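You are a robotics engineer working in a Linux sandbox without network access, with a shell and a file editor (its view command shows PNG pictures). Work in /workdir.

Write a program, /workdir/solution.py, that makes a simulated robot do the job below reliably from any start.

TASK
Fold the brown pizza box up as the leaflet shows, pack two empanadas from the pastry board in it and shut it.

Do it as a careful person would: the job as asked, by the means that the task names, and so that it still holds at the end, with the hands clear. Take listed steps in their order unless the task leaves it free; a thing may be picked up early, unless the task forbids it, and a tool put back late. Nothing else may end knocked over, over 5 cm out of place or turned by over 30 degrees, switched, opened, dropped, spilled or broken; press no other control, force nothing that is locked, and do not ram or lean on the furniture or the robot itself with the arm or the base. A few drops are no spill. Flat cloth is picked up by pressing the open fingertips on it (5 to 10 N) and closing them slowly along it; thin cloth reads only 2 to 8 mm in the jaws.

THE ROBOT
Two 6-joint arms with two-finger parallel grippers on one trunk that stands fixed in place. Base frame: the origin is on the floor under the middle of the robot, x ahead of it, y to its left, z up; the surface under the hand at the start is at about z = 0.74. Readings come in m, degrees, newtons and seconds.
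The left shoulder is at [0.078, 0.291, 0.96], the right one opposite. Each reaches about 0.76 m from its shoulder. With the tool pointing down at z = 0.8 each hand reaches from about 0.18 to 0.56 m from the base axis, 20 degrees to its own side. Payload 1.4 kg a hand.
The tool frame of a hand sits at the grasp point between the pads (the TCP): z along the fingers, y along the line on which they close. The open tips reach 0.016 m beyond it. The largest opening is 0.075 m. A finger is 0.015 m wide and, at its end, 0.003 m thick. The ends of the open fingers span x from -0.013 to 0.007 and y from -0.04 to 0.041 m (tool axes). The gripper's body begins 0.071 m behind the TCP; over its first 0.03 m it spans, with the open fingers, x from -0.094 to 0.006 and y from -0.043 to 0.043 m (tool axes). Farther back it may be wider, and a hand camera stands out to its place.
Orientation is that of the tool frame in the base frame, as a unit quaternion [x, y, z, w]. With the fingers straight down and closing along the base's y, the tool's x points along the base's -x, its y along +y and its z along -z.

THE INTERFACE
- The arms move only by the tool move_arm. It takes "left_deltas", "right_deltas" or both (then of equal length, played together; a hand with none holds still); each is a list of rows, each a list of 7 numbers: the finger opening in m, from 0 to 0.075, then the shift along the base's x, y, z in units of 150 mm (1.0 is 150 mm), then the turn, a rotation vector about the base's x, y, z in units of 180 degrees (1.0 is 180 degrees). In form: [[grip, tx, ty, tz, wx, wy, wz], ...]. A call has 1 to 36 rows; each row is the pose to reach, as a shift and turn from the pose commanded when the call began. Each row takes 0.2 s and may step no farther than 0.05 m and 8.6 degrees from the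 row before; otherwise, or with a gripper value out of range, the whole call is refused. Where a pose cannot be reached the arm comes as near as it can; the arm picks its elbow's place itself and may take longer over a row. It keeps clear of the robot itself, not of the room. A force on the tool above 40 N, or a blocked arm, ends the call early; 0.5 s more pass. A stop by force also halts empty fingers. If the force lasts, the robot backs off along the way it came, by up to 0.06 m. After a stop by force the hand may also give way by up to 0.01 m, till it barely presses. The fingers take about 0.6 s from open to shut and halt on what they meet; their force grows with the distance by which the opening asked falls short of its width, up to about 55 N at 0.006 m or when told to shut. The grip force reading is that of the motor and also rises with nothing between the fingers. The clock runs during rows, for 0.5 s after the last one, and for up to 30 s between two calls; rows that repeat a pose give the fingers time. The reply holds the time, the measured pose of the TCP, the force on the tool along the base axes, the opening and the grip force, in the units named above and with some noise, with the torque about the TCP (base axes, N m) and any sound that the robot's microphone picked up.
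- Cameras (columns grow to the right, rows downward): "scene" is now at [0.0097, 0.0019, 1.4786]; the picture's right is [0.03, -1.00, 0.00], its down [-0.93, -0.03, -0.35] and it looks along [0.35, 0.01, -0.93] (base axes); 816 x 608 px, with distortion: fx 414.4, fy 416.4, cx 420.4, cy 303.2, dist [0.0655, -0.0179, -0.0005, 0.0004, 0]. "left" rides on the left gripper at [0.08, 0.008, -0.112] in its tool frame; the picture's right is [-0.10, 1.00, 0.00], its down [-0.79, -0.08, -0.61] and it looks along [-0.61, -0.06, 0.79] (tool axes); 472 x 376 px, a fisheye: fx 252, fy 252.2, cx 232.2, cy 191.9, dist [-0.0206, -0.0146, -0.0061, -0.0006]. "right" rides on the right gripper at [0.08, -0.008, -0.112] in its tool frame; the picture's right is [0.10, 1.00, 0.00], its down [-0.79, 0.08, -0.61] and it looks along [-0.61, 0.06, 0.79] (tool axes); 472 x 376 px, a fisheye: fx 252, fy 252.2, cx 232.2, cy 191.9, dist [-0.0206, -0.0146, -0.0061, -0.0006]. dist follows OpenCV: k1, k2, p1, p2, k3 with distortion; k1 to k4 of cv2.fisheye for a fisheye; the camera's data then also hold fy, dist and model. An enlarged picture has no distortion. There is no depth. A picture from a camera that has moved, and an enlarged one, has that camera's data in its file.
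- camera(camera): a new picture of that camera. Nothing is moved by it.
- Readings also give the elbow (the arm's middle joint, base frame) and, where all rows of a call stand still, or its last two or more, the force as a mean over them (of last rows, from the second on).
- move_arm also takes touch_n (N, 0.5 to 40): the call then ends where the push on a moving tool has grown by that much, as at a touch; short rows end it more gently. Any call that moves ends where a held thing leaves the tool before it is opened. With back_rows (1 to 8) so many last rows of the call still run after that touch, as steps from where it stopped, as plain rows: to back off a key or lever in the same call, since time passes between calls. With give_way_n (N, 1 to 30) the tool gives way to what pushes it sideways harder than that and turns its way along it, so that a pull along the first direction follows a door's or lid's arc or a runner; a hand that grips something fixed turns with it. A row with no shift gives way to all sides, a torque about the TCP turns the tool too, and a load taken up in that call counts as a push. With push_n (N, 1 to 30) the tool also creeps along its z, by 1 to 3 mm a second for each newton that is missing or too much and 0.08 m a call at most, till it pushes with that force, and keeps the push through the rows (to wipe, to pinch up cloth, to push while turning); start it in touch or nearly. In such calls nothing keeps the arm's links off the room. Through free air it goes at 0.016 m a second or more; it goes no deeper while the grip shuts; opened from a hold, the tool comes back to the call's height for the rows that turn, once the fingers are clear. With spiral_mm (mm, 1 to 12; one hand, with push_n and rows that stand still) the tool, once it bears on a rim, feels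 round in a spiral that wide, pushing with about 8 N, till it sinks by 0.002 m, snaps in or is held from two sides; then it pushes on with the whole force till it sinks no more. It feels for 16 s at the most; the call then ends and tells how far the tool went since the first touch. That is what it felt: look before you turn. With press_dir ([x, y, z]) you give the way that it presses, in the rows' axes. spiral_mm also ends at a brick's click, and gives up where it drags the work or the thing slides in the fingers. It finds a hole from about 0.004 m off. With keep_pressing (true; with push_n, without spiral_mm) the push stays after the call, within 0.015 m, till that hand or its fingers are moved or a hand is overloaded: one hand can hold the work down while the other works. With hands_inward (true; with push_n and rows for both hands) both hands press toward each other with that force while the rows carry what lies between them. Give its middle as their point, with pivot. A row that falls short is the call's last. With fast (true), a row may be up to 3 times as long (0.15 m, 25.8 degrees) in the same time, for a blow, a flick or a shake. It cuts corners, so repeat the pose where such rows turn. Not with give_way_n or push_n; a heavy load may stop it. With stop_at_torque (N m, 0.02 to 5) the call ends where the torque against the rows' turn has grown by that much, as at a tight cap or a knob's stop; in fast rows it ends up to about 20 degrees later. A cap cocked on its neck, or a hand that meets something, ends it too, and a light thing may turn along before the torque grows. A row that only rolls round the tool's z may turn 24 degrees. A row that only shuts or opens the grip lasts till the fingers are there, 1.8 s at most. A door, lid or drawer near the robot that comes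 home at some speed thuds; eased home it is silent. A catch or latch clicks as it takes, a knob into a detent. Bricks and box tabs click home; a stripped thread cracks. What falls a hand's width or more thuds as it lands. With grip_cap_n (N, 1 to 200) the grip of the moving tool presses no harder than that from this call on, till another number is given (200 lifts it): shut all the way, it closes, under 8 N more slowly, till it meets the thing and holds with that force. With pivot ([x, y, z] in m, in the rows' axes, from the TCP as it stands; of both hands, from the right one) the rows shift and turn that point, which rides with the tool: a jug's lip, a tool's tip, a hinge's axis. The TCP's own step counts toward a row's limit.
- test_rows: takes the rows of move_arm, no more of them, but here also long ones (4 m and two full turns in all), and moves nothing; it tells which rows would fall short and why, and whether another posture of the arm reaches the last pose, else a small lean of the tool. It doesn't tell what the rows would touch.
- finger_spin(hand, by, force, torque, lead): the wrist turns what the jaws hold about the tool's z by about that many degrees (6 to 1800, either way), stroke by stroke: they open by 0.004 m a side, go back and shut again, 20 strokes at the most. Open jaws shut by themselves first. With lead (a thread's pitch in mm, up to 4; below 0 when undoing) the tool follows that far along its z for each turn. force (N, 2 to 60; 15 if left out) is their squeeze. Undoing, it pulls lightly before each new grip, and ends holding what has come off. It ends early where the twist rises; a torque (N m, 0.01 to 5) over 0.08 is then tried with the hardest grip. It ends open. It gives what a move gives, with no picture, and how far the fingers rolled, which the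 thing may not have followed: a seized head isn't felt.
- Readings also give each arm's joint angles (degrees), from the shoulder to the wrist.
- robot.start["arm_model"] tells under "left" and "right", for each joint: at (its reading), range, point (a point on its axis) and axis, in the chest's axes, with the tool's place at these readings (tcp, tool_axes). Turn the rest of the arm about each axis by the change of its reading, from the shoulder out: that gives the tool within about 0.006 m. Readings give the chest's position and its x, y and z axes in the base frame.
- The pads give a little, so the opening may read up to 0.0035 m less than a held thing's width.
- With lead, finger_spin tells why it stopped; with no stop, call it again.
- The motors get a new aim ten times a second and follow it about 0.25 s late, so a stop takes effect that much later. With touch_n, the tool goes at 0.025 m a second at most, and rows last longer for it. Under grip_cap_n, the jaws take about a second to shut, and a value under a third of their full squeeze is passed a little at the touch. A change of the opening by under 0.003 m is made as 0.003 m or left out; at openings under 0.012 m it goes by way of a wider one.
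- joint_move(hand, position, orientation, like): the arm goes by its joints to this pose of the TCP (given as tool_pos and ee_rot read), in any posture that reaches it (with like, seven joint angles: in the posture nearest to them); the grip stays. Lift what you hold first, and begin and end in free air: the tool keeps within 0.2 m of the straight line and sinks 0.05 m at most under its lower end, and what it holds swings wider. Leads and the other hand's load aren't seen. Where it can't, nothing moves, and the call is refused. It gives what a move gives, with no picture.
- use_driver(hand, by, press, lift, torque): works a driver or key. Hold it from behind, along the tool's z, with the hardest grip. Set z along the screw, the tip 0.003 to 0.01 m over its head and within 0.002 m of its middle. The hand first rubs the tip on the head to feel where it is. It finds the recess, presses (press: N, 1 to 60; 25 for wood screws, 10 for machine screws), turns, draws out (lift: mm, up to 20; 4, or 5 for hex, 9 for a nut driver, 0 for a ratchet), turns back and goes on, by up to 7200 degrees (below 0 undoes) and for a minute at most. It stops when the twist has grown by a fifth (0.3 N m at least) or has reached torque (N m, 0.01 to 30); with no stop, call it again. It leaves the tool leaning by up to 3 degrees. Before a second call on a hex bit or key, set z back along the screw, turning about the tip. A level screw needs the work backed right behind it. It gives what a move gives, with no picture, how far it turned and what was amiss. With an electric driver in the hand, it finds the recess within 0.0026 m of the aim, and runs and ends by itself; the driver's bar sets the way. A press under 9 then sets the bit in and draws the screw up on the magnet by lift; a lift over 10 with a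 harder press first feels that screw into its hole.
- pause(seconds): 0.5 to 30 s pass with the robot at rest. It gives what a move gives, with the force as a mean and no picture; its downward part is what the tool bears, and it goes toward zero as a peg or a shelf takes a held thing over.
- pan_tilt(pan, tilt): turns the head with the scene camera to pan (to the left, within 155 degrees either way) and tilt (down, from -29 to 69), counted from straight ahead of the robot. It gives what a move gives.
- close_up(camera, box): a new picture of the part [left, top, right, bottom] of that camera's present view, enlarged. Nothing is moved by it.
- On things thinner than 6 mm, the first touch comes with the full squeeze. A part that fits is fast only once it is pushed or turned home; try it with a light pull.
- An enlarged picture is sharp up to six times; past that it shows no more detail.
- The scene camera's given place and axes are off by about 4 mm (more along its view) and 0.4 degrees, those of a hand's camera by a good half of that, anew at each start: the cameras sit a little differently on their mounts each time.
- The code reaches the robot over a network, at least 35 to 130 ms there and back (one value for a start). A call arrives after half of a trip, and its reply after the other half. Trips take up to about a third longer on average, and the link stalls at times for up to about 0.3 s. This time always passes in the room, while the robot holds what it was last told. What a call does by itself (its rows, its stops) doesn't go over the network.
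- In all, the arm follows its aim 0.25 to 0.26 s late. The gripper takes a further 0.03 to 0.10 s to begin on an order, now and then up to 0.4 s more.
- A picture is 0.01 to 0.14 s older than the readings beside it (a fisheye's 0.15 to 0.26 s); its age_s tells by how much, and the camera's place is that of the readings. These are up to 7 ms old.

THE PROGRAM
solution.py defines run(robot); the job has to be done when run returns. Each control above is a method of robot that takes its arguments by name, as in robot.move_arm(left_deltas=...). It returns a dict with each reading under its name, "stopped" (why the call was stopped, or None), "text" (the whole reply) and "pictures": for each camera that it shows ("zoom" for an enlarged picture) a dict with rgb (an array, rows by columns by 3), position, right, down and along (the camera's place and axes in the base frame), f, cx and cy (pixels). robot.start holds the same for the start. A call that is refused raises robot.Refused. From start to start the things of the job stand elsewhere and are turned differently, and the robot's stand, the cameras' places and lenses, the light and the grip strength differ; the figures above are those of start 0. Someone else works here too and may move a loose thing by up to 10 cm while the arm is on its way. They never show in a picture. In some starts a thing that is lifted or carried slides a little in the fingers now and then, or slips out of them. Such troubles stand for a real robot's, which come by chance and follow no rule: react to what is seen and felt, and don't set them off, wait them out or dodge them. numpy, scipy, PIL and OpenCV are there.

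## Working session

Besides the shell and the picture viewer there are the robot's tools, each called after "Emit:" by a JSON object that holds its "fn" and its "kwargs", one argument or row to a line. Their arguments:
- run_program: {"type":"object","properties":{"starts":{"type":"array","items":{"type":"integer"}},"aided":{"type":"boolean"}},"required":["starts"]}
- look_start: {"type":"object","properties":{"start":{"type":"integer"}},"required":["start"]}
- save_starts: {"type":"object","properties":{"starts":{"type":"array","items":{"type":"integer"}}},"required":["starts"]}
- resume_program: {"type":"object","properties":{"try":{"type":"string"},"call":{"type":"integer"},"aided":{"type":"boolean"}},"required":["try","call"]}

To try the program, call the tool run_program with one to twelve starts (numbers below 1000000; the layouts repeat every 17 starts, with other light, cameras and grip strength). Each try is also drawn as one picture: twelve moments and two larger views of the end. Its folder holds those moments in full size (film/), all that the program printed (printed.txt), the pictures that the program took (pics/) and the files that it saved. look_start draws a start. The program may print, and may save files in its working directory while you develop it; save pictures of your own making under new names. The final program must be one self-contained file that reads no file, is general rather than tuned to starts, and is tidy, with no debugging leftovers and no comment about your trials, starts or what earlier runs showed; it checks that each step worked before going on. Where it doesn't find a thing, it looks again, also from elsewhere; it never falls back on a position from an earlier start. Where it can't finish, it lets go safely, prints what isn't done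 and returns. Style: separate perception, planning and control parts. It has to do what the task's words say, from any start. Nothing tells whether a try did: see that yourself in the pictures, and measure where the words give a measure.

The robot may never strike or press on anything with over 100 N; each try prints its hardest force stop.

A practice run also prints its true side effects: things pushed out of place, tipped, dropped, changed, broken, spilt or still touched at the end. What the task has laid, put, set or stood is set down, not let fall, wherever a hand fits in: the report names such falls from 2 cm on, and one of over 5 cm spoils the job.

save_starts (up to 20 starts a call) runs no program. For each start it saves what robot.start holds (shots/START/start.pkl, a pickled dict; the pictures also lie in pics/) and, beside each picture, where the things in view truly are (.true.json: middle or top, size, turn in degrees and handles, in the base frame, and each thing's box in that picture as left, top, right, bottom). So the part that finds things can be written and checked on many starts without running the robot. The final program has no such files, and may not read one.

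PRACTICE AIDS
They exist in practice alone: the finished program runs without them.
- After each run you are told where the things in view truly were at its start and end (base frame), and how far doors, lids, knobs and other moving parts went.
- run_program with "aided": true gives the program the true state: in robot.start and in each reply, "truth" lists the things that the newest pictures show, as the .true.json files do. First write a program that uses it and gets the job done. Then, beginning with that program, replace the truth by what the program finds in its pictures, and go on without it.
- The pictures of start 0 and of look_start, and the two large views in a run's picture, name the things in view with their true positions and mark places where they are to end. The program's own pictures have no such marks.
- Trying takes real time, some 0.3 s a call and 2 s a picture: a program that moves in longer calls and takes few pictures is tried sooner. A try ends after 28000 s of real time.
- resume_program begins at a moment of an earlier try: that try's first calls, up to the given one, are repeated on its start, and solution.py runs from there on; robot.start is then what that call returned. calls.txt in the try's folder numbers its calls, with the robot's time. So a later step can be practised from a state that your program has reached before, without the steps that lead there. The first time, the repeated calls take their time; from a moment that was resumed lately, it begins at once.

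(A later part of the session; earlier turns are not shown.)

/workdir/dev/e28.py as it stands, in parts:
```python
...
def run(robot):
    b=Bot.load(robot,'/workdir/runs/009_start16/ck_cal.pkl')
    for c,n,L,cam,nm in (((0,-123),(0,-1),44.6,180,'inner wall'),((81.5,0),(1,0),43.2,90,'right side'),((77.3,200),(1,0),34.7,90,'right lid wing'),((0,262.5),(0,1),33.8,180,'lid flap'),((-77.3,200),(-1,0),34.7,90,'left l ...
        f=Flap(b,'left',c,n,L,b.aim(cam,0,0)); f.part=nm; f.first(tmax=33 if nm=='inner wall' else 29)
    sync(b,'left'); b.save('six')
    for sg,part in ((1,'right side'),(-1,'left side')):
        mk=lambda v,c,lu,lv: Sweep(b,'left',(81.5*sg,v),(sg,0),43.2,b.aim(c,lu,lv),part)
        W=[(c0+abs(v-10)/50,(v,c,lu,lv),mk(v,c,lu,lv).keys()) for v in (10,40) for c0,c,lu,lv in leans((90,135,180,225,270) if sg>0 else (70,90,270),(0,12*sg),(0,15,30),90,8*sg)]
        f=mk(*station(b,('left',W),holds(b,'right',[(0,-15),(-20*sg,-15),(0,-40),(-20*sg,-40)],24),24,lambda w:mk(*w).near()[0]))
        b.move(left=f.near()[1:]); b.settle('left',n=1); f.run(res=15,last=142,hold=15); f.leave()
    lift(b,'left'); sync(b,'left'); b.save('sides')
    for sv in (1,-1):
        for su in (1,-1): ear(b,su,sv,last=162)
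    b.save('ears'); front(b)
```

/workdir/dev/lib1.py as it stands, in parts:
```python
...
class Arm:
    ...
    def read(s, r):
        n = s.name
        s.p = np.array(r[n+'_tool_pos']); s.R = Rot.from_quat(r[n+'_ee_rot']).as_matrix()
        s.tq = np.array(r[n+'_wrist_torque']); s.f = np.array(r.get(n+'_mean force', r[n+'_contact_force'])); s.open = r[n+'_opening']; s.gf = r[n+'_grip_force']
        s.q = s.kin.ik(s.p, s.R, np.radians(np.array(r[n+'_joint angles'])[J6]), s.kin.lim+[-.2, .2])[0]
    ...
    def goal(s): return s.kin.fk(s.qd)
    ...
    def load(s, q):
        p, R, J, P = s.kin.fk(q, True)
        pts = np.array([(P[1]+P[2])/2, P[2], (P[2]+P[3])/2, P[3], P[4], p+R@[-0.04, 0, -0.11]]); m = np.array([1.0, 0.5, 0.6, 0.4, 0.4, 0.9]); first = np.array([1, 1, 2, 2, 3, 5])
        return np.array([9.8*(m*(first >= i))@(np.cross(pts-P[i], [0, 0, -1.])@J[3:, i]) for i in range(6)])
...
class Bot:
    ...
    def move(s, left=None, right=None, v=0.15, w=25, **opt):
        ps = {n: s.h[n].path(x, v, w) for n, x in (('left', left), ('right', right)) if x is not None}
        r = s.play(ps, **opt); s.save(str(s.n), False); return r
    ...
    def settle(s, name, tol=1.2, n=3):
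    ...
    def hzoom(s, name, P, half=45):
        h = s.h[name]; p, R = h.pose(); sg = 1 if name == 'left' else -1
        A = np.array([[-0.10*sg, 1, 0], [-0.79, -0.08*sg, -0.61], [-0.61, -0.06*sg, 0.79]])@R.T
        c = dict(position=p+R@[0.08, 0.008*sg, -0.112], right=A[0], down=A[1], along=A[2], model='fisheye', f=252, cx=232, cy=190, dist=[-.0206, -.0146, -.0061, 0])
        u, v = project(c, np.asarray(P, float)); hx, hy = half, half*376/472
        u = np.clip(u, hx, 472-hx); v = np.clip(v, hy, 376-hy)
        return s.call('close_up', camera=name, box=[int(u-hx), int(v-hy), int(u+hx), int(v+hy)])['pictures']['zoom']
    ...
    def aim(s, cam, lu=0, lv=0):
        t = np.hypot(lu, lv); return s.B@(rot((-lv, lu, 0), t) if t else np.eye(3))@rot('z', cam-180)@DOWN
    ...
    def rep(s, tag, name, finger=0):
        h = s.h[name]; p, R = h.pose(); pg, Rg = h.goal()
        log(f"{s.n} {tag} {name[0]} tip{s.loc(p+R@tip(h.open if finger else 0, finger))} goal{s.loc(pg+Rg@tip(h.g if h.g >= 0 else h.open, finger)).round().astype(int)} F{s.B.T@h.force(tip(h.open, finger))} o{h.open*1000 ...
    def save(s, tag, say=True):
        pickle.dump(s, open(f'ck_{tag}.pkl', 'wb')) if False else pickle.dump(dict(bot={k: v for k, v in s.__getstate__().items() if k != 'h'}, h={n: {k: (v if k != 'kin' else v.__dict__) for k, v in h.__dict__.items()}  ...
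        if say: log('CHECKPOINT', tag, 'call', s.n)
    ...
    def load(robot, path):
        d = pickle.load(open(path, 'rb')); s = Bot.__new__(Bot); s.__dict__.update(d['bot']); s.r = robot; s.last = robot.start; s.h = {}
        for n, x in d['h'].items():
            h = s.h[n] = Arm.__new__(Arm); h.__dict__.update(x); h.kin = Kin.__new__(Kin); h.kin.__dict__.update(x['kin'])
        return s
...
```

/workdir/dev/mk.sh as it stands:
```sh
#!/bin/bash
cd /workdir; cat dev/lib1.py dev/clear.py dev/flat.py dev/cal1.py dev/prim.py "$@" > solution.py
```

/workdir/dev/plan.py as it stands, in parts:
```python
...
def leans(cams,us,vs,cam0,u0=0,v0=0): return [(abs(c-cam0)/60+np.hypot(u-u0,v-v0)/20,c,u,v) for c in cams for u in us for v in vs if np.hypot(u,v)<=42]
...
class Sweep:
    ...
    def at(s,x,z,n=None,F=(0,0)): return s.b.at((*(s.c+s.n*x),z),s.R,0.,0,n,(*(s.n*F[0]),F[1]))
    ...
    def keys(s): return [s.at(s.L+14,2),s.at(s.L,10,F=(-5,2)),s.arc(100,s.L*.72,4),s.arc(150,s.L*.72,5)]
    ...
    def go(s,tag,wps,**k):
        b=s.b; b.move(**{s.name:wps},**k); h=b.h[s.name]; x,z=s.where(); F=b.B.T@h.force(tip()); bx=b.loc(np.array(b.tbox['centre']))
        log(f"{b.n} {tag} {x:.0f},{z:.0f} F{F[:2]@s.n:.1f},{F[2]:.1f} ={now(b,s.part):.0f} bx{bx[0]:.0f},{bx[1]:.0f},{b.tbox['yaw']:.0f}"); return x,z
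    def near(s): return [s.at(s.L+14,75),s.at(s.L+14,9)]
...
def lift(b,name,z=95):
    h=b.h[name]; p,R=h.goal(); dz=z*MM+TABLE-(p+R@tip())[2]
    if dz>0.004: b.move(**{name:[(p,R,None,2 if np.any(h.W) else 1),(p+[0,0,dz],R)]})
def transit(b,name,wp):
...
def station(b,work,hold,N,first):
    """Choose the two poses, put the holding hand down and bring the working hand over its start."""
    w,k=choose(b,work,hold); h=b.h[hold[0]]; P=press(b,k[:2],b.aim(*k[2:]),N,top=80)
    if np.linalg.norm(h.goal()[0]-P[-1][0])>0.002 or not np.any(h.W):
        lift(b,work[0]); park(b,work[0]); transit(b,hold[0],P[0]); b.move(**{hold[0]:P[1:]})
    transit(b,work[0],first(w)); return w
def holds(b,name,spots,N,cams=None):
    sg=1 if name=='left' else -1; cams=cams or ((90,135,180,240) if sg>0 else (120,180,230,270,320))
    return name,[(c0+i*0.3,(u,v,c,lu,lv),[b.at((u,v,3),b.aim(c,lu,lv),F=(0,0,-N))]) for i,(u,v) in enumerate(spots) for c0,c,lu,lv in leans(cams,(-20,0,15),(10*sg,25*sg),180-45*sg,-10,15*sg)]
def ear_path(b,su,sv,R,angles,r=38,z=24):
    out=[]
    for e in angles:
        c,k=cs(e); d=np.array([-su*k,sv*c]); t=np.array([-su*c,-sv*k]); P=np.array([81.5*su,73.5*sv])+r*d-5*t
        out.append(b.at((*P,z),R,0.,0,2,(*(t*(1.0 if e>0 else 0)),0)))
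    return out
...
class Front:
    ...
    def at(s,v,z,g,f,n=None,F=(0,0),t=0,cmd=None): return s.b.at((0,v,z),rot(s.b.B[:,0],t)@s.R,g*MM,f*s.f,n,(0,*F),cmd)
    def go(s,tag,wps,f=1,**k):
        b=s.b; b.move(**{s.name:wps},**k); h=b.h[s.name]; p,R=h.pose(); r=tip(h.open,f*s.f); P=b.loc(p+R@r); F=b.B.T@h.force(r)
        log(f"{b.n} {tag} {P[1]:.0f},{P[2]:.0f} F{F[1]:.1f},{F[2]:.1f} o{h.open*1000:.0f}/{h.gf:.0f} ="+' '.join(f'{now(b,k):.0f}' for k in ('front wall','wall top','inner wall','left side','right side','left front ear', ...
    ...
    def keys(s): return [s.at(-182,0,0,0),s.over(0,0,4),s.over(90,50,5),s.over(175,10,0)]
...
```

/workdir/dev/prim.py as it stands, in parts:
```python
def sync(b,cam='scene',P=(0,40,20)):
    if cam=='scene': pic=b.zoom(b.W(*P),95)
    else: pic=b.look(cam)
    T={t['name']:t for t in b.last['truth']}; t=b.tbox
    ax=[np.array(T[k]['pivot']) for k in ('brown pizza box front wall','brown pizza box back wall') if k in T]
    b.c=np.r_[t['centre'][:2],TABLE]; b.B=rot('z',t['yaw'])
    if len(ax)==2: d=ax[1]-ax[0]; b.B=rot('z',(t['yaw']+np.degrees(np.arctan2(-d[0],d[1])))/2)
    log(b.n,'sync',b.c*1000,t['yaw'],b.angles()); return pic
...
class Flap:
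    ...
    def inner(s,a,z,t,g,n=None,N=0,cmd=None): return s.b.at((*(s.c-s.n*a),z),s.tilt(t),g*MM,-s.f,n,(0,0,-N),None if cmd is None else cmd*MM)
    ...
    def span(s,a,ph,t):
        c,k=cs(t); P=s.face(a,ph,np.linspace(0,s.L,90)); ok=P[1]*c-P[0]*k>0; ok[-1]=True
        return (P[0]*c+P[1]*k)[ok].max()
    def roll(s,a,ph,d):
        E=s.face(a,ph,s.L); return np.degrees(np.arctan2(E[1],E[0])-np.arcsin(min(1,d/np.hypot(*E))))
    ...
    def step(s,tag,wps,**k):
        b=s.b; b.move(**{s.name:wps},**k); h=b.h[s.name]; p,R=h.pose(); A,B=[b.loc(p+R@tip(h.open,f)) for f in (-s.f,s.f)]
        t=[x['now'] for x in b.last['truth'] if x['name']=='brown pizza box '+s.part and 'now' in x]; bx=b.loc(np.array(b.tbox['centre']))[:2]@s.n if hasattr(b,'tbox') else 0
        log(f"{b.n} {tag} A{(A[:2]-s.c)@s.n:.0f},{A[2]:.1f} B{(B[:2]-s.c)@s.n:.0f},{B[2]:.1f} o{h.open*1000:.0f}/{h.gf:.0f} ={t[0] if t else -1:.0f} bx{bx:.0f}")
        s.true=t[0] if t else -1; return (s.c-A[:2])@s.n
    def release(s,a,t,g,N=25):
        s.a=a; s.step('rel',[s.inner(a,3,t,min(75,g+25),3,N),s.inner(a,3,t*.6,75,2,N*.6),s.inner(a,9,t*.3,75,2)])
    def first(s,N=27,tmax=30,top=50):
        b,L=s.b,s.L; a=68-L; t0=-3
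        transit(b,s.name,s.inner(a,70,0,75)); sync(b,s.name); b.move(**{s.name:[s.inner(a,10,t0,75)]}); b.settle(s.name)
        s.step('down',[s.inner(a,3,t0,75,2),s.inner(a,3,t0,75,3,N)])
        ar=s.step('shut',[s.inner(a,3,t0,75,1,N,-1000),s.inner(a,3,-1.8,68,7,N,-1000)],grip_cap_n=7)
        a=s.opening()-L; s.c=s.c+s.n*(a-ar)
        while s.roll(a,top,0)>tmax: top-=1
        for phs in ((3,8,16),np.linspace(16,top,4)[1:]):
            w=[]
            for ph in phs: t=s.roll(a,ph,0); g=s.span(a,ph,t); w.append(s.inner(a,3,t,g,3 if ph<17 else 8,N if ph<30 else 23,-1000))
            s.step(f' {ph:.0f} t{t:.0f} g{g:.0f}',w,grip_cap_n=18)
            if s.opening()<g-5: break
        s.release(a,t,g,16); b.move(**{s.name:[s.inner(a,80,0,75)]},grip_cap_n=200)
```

```bash
cd /workdir
cat > dev/e29.py <<'E'
def run(robot):
    b=Bot.load(robot,'/workdir/runs/009_start16/ck_cal.pkl')
    for sg,part,cams,lus in ((1,'right side',(90,),(0,)),(-1,'left side',(90,),(0,))):
        mk=lambda v,c,lu,lv: Sweep(b,'left',(81.5*sg,v),(sg,0),43.2,b.aim(c,lu,lv),part)
        W=[(c0+abs(v-10)/50,(v,c,lu,lv),mk(v,c,lu,lv).keys()) for v in (10,40) for c0,c,lu,lv in leans(cams,lus,(0,15,30),90,8*sg)]
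        f=mk(*station(b,('left',W),holds(b,'right',[(0,-15),(-20*sg,-15),(0,-40),(-20*sg,-40)],24),24,lambda w:mk(*w).near()[0])); L=f.L
        sync(b,'left'); b.move(left=f.near()[1:]); b.settle('left',n=1)
        f.go('down',[f.at(L+14,0,3,(0,-1)),f.at(L+3,0,3,(-2,-1))])
        for h in (4,7,9,11,13):
            x,z=f.go(f'lift{h}',[f.at(L+3,0,3,(-7,-1)),f.at(L+3,0,1,(-7,0)),f.at(L+3,h,3,(-7,1))])
            f.go('  rel',[f.at(L+3,h-1,3,(0,0)),f.at(L+9,h-1,2),f.at(L+9,0,3,(0,-1))] if x>L-15 else [f.at(L+12,15,4),f.at(L+12,0,3,(0,-1))])
        lift(b,'left')
E
bash dev/mk.sh dev/plan.py dev/e29.py; python3 dev/dry.py 16 2>&1 | tail -2
```

```text
dry ok 37 calls 85 s
```

Emit:
{"fn": "resume_program", "kwargs": {
  "try": "runs/009_start16",
  "call": 23,
  "aided": true
}}

```text
start 16: the program ran to its end; ended at 144 s after 39 calls; force stops 0; side effects: empanada box is still touched; picture: runs/036_start16/film.png
truly, at the start (base frame, m): brown pizza box middle [0.387, 0.152, 0.741], turned -6.0 degrees; empanada middle [0.333, -0.188, 0.769], turned 117.0 degrees; brown pizza box inside top [0.387, 0.153, 0.743], turned -6.0 degrees; empanada middle [0.41, -0.136, 0.769], turned 129.0 degrees; pastry board middle [0.372, -0.162, 0.747], turned 124.0 degrees; brown pizza box left side middle [0.285, 0.163, 0.741], turned to 0.0 degrees (shut 90.0, open 0.0); brown pizza box left front ear middle [0.274, 0.063, 0.741], turned to -0.0 degrees (shut 90.0, open 0.0); brown pizza box front wall middle [0.377, 0.054, 0.741], turned to -0.0 degrees (shut 90.0, open 0.0); brown pizza box wall top middle [0.374, 0.029, 0.741], turned to -0.0 degrees (shut 90.0, open 0.0); brown pizza box inner wall middle [0.372, 0.005, 0.741], turned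 to 0.0 degrees (shut 90.0, open 0.0); brown pizza box left back ear middle [0.295, 0.26, 0.741], turned to 0.0 degrees (shut 90.0, open 0.0); brown pizza box back wall middle [0.398, 0.249, 0.741], turned to -0.0 degrees (shut 90.0, open 0.0); brown pizza box right side middle [0.49, 0.141, 0.741], turned to 0.0 degrees (shut 90.0, open 0.0); brown pizza box right front ear middle [0.479, 0.041, 0.741], turned to -0.0 degrees (shut 90.0, open 0.0); brown pizza box right back ear middle [0.5, 0.238, 0.741], turned to 0.0 degrees (shut 90.0, open 0.0); brown pizza box left lid wing middle [0.315, 0.354, 0.741], turned to 0.0 degrees (shut 90.0, open 0.0)
truly, at the end (base frame, m): brown pizza box middle [0.39, 0.152, 0.741], turned -7.0 degrees; empanada middle [0.333, -0.188, 0.769], turned 117.0 degrees; brown pizza box inside top [0.39, 0.153, 0.743], turned -7.0 degrees; empanada middle [0.41, -0.136, 0.769], turned 129.0 degrees; brown pizza box front wall middle [0.378, 0.054, 0.742], turned to 0.0 degrees (shut 90.0, open 0.0); brown pizza box wall top middle [0.375, 0.029, 0.742], turned to -0.0 degrees (shut 90.0, open 0.0); brown pizza box right side middle [0.493, 0.139, 0.742], turned to 0.3 degrees (shut 90.0, open 0.0); brown pizza box right front ear middle [0.48, 0.04, 0.742], turned to 0.0 degrees (shut 90.0, open 0.0); brown pizza box inner wall middle [0.372, 0.005, 0.742], turned to -0.0 degrees (shut 90.0, open 0.0); brown pizza box left side middle [0.288, 0.164, 0.742], turned to 0.6 degrees (shut 90.0, open 0.0); brown pizza box left back ear middle [0.3, 0.261, 0.742], turned to 0.0 degrees (shut 90.0, open 0.0); brown pizza box left front ear middle [0.276, 0.064, 0.742], turned to 0.0 degrees (shut 90.0, open 0.0); brown pizza box back wall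 middle [0.402, 0.249, 0.742], turned to 0.0 degrees (shut 90.0, open 0.0); brown pizza box right back ear middle [0.504, 0.236, 0.742], turned to 0.0 degrees (shut 90.0, open 0.0); brown pizza box left lid wing middle [0.321, 0.356, 0.742], turned to 0.0 degrees (shut 90.0, open 0.0); brown pizza box lid middle [0.413, 0.342, 0.742], turned to -0.0 degrees (shut 90.0, open 0.0)
truly, parts that move: brown pizza box left side turns from 90 (shut) to 0 (open) degrees: 0 at the start, 0 to 6.5 on the way, 0.6 at the end; brown pizza box left front ear turns from 90 (shut) to 0 (open) degrees: -0 at the start, -0 to -0 on the way, 0 at the end; brown pizza box front wall turns from 90 (shut) to 0 (open) degrees: -0 at the start, -0 to -0 on the way, 0 at the end; brown pizza box wall top turns from 90 (shut) to 0 (open) degrees: -0 at the start, -0 to -0 on the way, -0 at the end; brown pizza box inner wall turns from 90 (shut) to 0 (open) degrees: 0 at the start, 0 to 0 on the way, -0 at the end; brown pizza box left back ear turns from 90 (shut) to 0 (open) degrees: 0 at the start, 0 to 0 on the way, 0 at the end; brown pizza box back wall turns from 90 (shut) to 0 (open) degrees: -0 at the start, -0 to -0 on the way, 0 at the end; brown pizza box right side turns from 90 (shut) to 0 (open) degrees: 0 at the start, 0 to 7.6 on the way, 0.3 at the end
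```

```bash
cd /workdir && grep -v -e choose -e 'sync' runs/036_start16/log.txt
```

```text
31 down 44,2 F-1.3,-1.9 =0 bx0,0,-6
32 lift4 43,5 F-6.1,0.2 =5 bx0,0,-6
33   rel 50,1 F0.3,-1.4 =-0 bx0,0,-6
34 lift7 42,7 F-6.3,0.8 =7 bx0,0,-6
35   rel 51,1 F0.5,-1.6 =1 bx0,0,-6
36 lift9 42,7 F-6.5,1.5 =8 bx0,0,-6
37   rel 51,1 F0.8,-1.7 =1 bx0,0,-6
38 lift11 42,10 F-6.2,1.0 =3 bx0,0,-6
39   rel 48,2 F1.2,-2.0 =0 bx0,0,-6
40 lift13 12,13 F-2.3,-1.1 =0 bx0,0,-6
41   rel 49,1 F0.8,-1.6 =0 bx0,0,-6
51 down 55,1 F-3.2,-4.0 =0 bx0,0,-6
52 lift4 43,3 F-6.5,3.1 =2 bx0,0,-6
53   rel 52,1 F-0.1,-2.3 =1 bx0,0,-6
54 lift7 42,6 F-6.2,3.9 =6 bx1,0,-7
55   rel 52,1 F-0.2,-2.3 =1 bx1,0,-7
56 lift9 3,21 F-4.1,-3.1 =1 bx1,0,-7
57   rel 55,1 F-0.3,-3.1 =1 bx1,0,-7
58 lift11 -16,32 F-3.2,-5.6 =0 bx1,0,-7
59   rel 56,1 F-0.3,-3.2 =0 bx1,0,-7
60 lift13 -22,36 F-2.6,-5.4 =1 bx2,0,-7
61   rel 56,1 F-0.2,-3.3 =1 bx2,0,-7
```

```bash
cd /workdir
python3 - <<'E'
s=open('dev/prim.py').read()
a=s.index("        for phs in ((3,8,16)"); c=s.index("        s.release(a,t,g,16)")
s=s[:a]+'''        w=[s.inner(a,3,-1.8,a+L,2,N,-1000)]
        for ph in np.linspace(0,top,6)[1:]: t=s.roll(a,ph,0); g=s.span(a,ph,t); w.append(s.inner(a,3,t,g,1,N,-1000))
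        s.step(f' {ph:.0f} t{t:.0f} g{g:.0f}',w,grip_cap_n=24)
'''+s[c:]
s=s.replace("def first(s,N=27,tmax=30,top=50)","def first(s,N=29,tmax=30,top=50)")
open('dev/prim.py','w').write(s)
s=open('dev/e28.py').read()
s=s[:s.index("    for sg,part in ((1")].replace("tmax=33 if nm=='inner wall' else 29","tmax=30 if nm=='inner wall' else 26").replace("sync(b,'left'); b.save('six')","transit(b,'left',b.at((0,330,150),b.aim(130))); sync(b,P=(0,100,20)); b.save('six')")
open('dev/e30.py','w').write(s)
E
bash dev/mk.sh dev/plan.py dev/e30.py; python3 dev/dry.py 16 2>&1 | tail -1
```

```text
dry ok 56 calls 98 s
```

Emit:
{"fn": "resume_program", "kwargs": {
  "try": "runs/009_start16",
  "call": 23,
  "aided": true
}}

```text
start 16: the program ran to its end; ended at 200 s after 68 calls; force stops 0; side effects: none; picture: runs/037_start16/film.png
truly, at the start (base frame, m): brown pizza box middle [0.387, 0.152, 0.741], turned -6.0 degrees; empanada middle [0.333, -0.188, 0.769], turned 117.0 degrees; brown pizza box inside top [0.387, 0.153, 0.743], turned -6.0 degrees; empanada middle [0.41, -0.136, 0.769], turned 129.0 degrees; pastry board middle [0.372, -0.162, 0.747], turned 124.0 degrees; brown pizza box left side middle [0.285, 0.163, 0.741], turned to 0.0 degrees (shut 90.0, open 0.0); brown pizza box left front ear middle [0.274, 0.063, 0.741], turned to -0.0 degrees (shut 90.0, open 0.0); brown pizza box front wall middle [0.377, 0.054, 0.741], turned to -0.0 degrees (shut 90.0, open 0.0); brown pizza box wall top middle [0.374, 0.029, 0.741], turned to -0.0 degrees (shut 90.0, open 0.0); brown pizza box inner wall middle [0.372, 0.005, 0.741], turned to 0.0 degrees (shut 90.0, open 0.0); brown pizza box left back ear middle [0.295, 0.26, 0.741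], turned to 0.0 degrees (shut 90.0, open 0.0); brown pizza box back wall middle [0.398, 0.249, 0.741], turned to -0.0 degrees (shut 90.0, open 0.0); brown pizza box right side middle [0.49, 0.141, 0.741], turned to 0.0 degrees (shut 90.0, open 0.0); brown pizza box right front ear middle [0.479, 0.041, 0.741], turned to -0.0 degrees (shut 90.0, open 0.0); brown pizza box right back ear middle [0.5, 0.238, 0.741], turned to 0.0 degrees (shut 90.0, open 0.0); brown pizza box left lid wing middle [0.315, 0.354, 0.741], turned to 0.0 degrees (shut 90.0, open 0.0)
truly, at the end (base frame, m): brown pizza box middle [0.388, 0.15, 0.741], turned -6.0 degrees; empanada middle [0.333, -0.188, 0.769], turned 117.0 degrees; brown pizza box inside top [0.388, 0.152, 0.743], turned -6.0 degrees; empanada middle [0.41, -0.136, 0.769], turned 129.0 degrees; brown pizza box lid flap middle [0.417, 0.427, 0.747], turned to 18.2 degrees (shut 90.0, open 0.0); brown pizza box lid middle [0.408, 0.34, 0.742], turned to -0.1 degrees (shut 90.0, open 0.0); brown pizza box right lid wing middle [0.501, 0.333, 0.743], turned to 5.1 degrees (shut 90.0, open 0.0); brown pizza box left lid wing middle [0.316, 0.353, 0.747], turned to 18.1 degrees (shut 90.0, open 0.0); new sieve middle [0.36, -0.46, 0.786], turned -90.0 degrees; rusty sieve middle [0.47, -0.38, 0.786], turned -90.0 degrees; pastry board middle [0.372, -0.162, 0.747], turned 124.0 degrees; ring nut middle [0.26, -0.49, 0.75], turned 180.0 degrees; brown pizza box back wall middle [0.398, 0.248, 0.742], turned to 0.1 degrees (shut 90.0, open 0.0); brown pizza box right back ear middle [0.5, 0.236, 0.744], turned to 0.1 degrees (shut 90.0, open 0.0); brown pizza box left back ear middle [0.296, 0.258, 0.747], turned to 0.1 degrees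 (shut 90.0, open 0.0); leaflet middle [0.651, 0.243, 0.873], turned -94.0 degrees
truly, parts that move: brown pizza box left side turns from 90 (shut) to 0 (open) degrees: 0 at the start, 0 to 14.4 on the way, 14.4 at the end; brown pizza box left front ear turns from 90 (shut) to 0 (open) degrees: -0 at the start, -0 to 0.1 on the way, 0.1 at the end; brown pizza box front wall turns from 90 (shut) to 0 (open) degrees: -0 at the start, -0 to 0.1 on the way, 0 at the end; brown pizza box wall top turns from 90 (shut) to 0 (open) degrees: -0 at the start, -0 to 16.9 on the way, 3 at the end; brown pizza box inner wall turns from 90 (shut) to 0 (open) degrees: 0 at the start, 0 to 28.4 on the way, 8.2 at the end; brown pizza box left back ear turns from 90 (shut) to 0 (open) degrees: 0 at the start, 0 to 0.1 on the way, 0.1 at the end; brown pizza box back wall turns from 90 (shut) to 0 (open) degrees: -0 at the start, -0.1 to 0.1 on the way, 0.1 at the end; brown pizza box right side turns from 90 (shut) to 0 (open) degrees: 0 at the start, 0 to 6.9 on the way, 6.9 at the end
```

```bash
cd /workdir && grep -v -e choose -e 'sync' -e down runs/037_start16/log.txt
```

```text
31 shut A-23,0.9 B49,-0.7 o71/7 =0 bx2
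32  50 t29 g65 A-26,0.8 B26,27.8 o58/8 =28 bx1
33 rel A-23,7.7 B52,20.9 o75/0 =8 bx-1
43 shut A-18,0.5 B42,-0.3 o60/5 =3 bx2
44  40 t26 g57 A-19,-1.8 B-12,0.9 o7/0 =7 bx2
45 rel A-13,7.4 B62,19.5 o75/0 =7 bx2
55 shut A-31,0.7 B33,-0.5 o64/9 =3 bx1
56  50 t24 g58 A-36,-2.0 B-0,12.1 o38/0 =5 bx1
57 rel A-23,9.8 B51,21.7 o75/0 =5 bx1
65 shut A-30,1.3 B39,0.2 o69/10 =2 bx1
66  50 t22 g63 A-35,1.6 B20,22.7 o59/9 =46 bx1
67 rel A-33,7.4 B41,17.2 o75/0 =18 bx-1
76 shut A-22,-3.5 B44,-2.4 o66/9 =1 bx1
77  50 t24 g60 A-36,0.7 B15,22.0 o55/9 =46 bx1
78 rel A-28,9.5 B47,20.0 o75/0 =18 bx2
85 shut A-12,-2.3 B53,-1.1 o65/6 =3 bx3
86  43 t26 g61 A-24,1.3 B16,19.3 o43/0 =14 bx1
87 rel A-19,8.3 B56,20.0 o75/0 =14 bx2
CHECKPOINT six call 91
```

```bash
cd /workdir
sed -n '146,151p' runs/035_start16/calls.txt | cut -c1-100; grep choose runs/035_start16/log.txt; ls runs/035_start16/ | grep 'ck_14'
cat > dev/e31.py <<'E'
def run(robot):
    b=Bot.load(robot,'/workdir/runs/035_start16/ck_147.pkl'); R=b.h['left'].goal()[1]; b.hzoom('left',b.W(-80,95,25),70); b.rep('at','left')
    for e in (0,22,45,67,90):
        b.move(left=ear_path(b,-1,1,R,(e,))); b.rep(f'e{e}','left')
        if e in (22,67): b.hzoom('left',b.W(-80,95,25),70)
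E
bash dev/mk.sh dev/plan.py dev/e31.py
```

```text
146 377.9 s move_arm
147 379.6 s move_arm
148 380.7 s move_arm
149 383.5 s move_arm
150 385.8 s move_arm
151 389.0 s move_arm
choose 24 ((10, 90, 0, 0), (-20, -15, 270, -20, -25)) 46
choose 22 ((40, 90, 0, 15), (20, -40, 230, 0, -25)) 106
choose 30 ((270, 10, 0), (0, -95, 230, -20, -25)) 7
choose 24 ((270, 0, 0), (0, -95, 230, 0, -10)) 3
choose 35 ((115, 10, -15), (0, 95, 135, -20, 10)) 14
choose 54 ((135, 10, 0), (0, 95, 135, 0, 10)) 14
choose 19 ((180, -12, 0), (0, 50, 135, -20, 25)) 9
ck_140.pkl
ck_141.pkl
ck_143.pkl
ck_145.pkl
ck_147.pkl
ck_149.pkl
```

```bash
cd /workdir; ls dev; wc -l dev/*.py; ls runs | tail -8
```

```text
an1.py
an2.py
an3.py
an4.py
an5.py
an6.py
an7.py
cal1.py
calib.pkl
clear.py
crop.py
dry.py
e1.py
e10.py
e11.py
e12.py
e13.py
e14.py
e15.py
e16.py
e17.py
e18.py
e19.py
e2.py
e20.py
e21.py
e22.py
e23.py
e24.py
e25.py
e26.py
e27.py
e28.py
e29.py
e3.py
e30.py
e31.py
e4.py
e5.py
e6.py
e7.py
e8.py
e9.py
flat.py
geom.py
kin.py
lib0.py
lib1.py
mk.sh
plan.py
prim.py
prim_pinch.py
prim_two.py
reach1.py
rect.py
sheet.py
top.py
   37 dev/an1.py
   26 dev/an2.py
   13 dev/an3.py
   29 dev/an4.py
   30 dev/an5.py
   10 dev/an6.py
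   13 dev/an7.py
   38 dev/cal1.py
   15 dev/clear.py
    8 dev/crop.py
   20 dev/dry.py
   13 dev/e1.py
   17 dev/e10.py
   32 dev/e11.py
   31 dev/e12.py
    8 dev/e13.py
    9 dev/e14.py
   14 dev/e15.py
   26 dev/e16.py
   17 dev/e17.py
   31 dev/e18.py
   11 dev/e19.py
   19 dev/e2.py
   19 dev/e20.py
    9 dev/e21.py
   12 dev/e22.py
   10 dev/e23.py
   16 dev/e24.py
   11 dev/e25.py
   11 dev/e26.py
    7 dev/e27.py
   20 dev/e28.py
   12 dev/e29.py
   15 dev/e3.py
   11 dev/e30.py
    5 dev/e31.py
   20 dev/e4.py
   15 dev/e5.py
   16 dev/e6.py
   12 dev/e7.py
   11 dev/e8.py
   25 dev/e9.py
   45 dev/flat.py
   20 dev/geom.py
   28 dev/kin.py
   88 dev/lib0.py
  201 dev/lib1.py
  121 dev/plan.py
   47 dev/prim.py
   60 dev/prim_pinch.py
   47 dev/prim_two.py
   31 dev/reach1.py
   23 dev/rect.py
   20 dev/sheet.py
   23 dev/top.py
 1478 total
030_start16
031_start16
032_start16
033_start16
034_start16
035_start16
036_start16
037_start16
```

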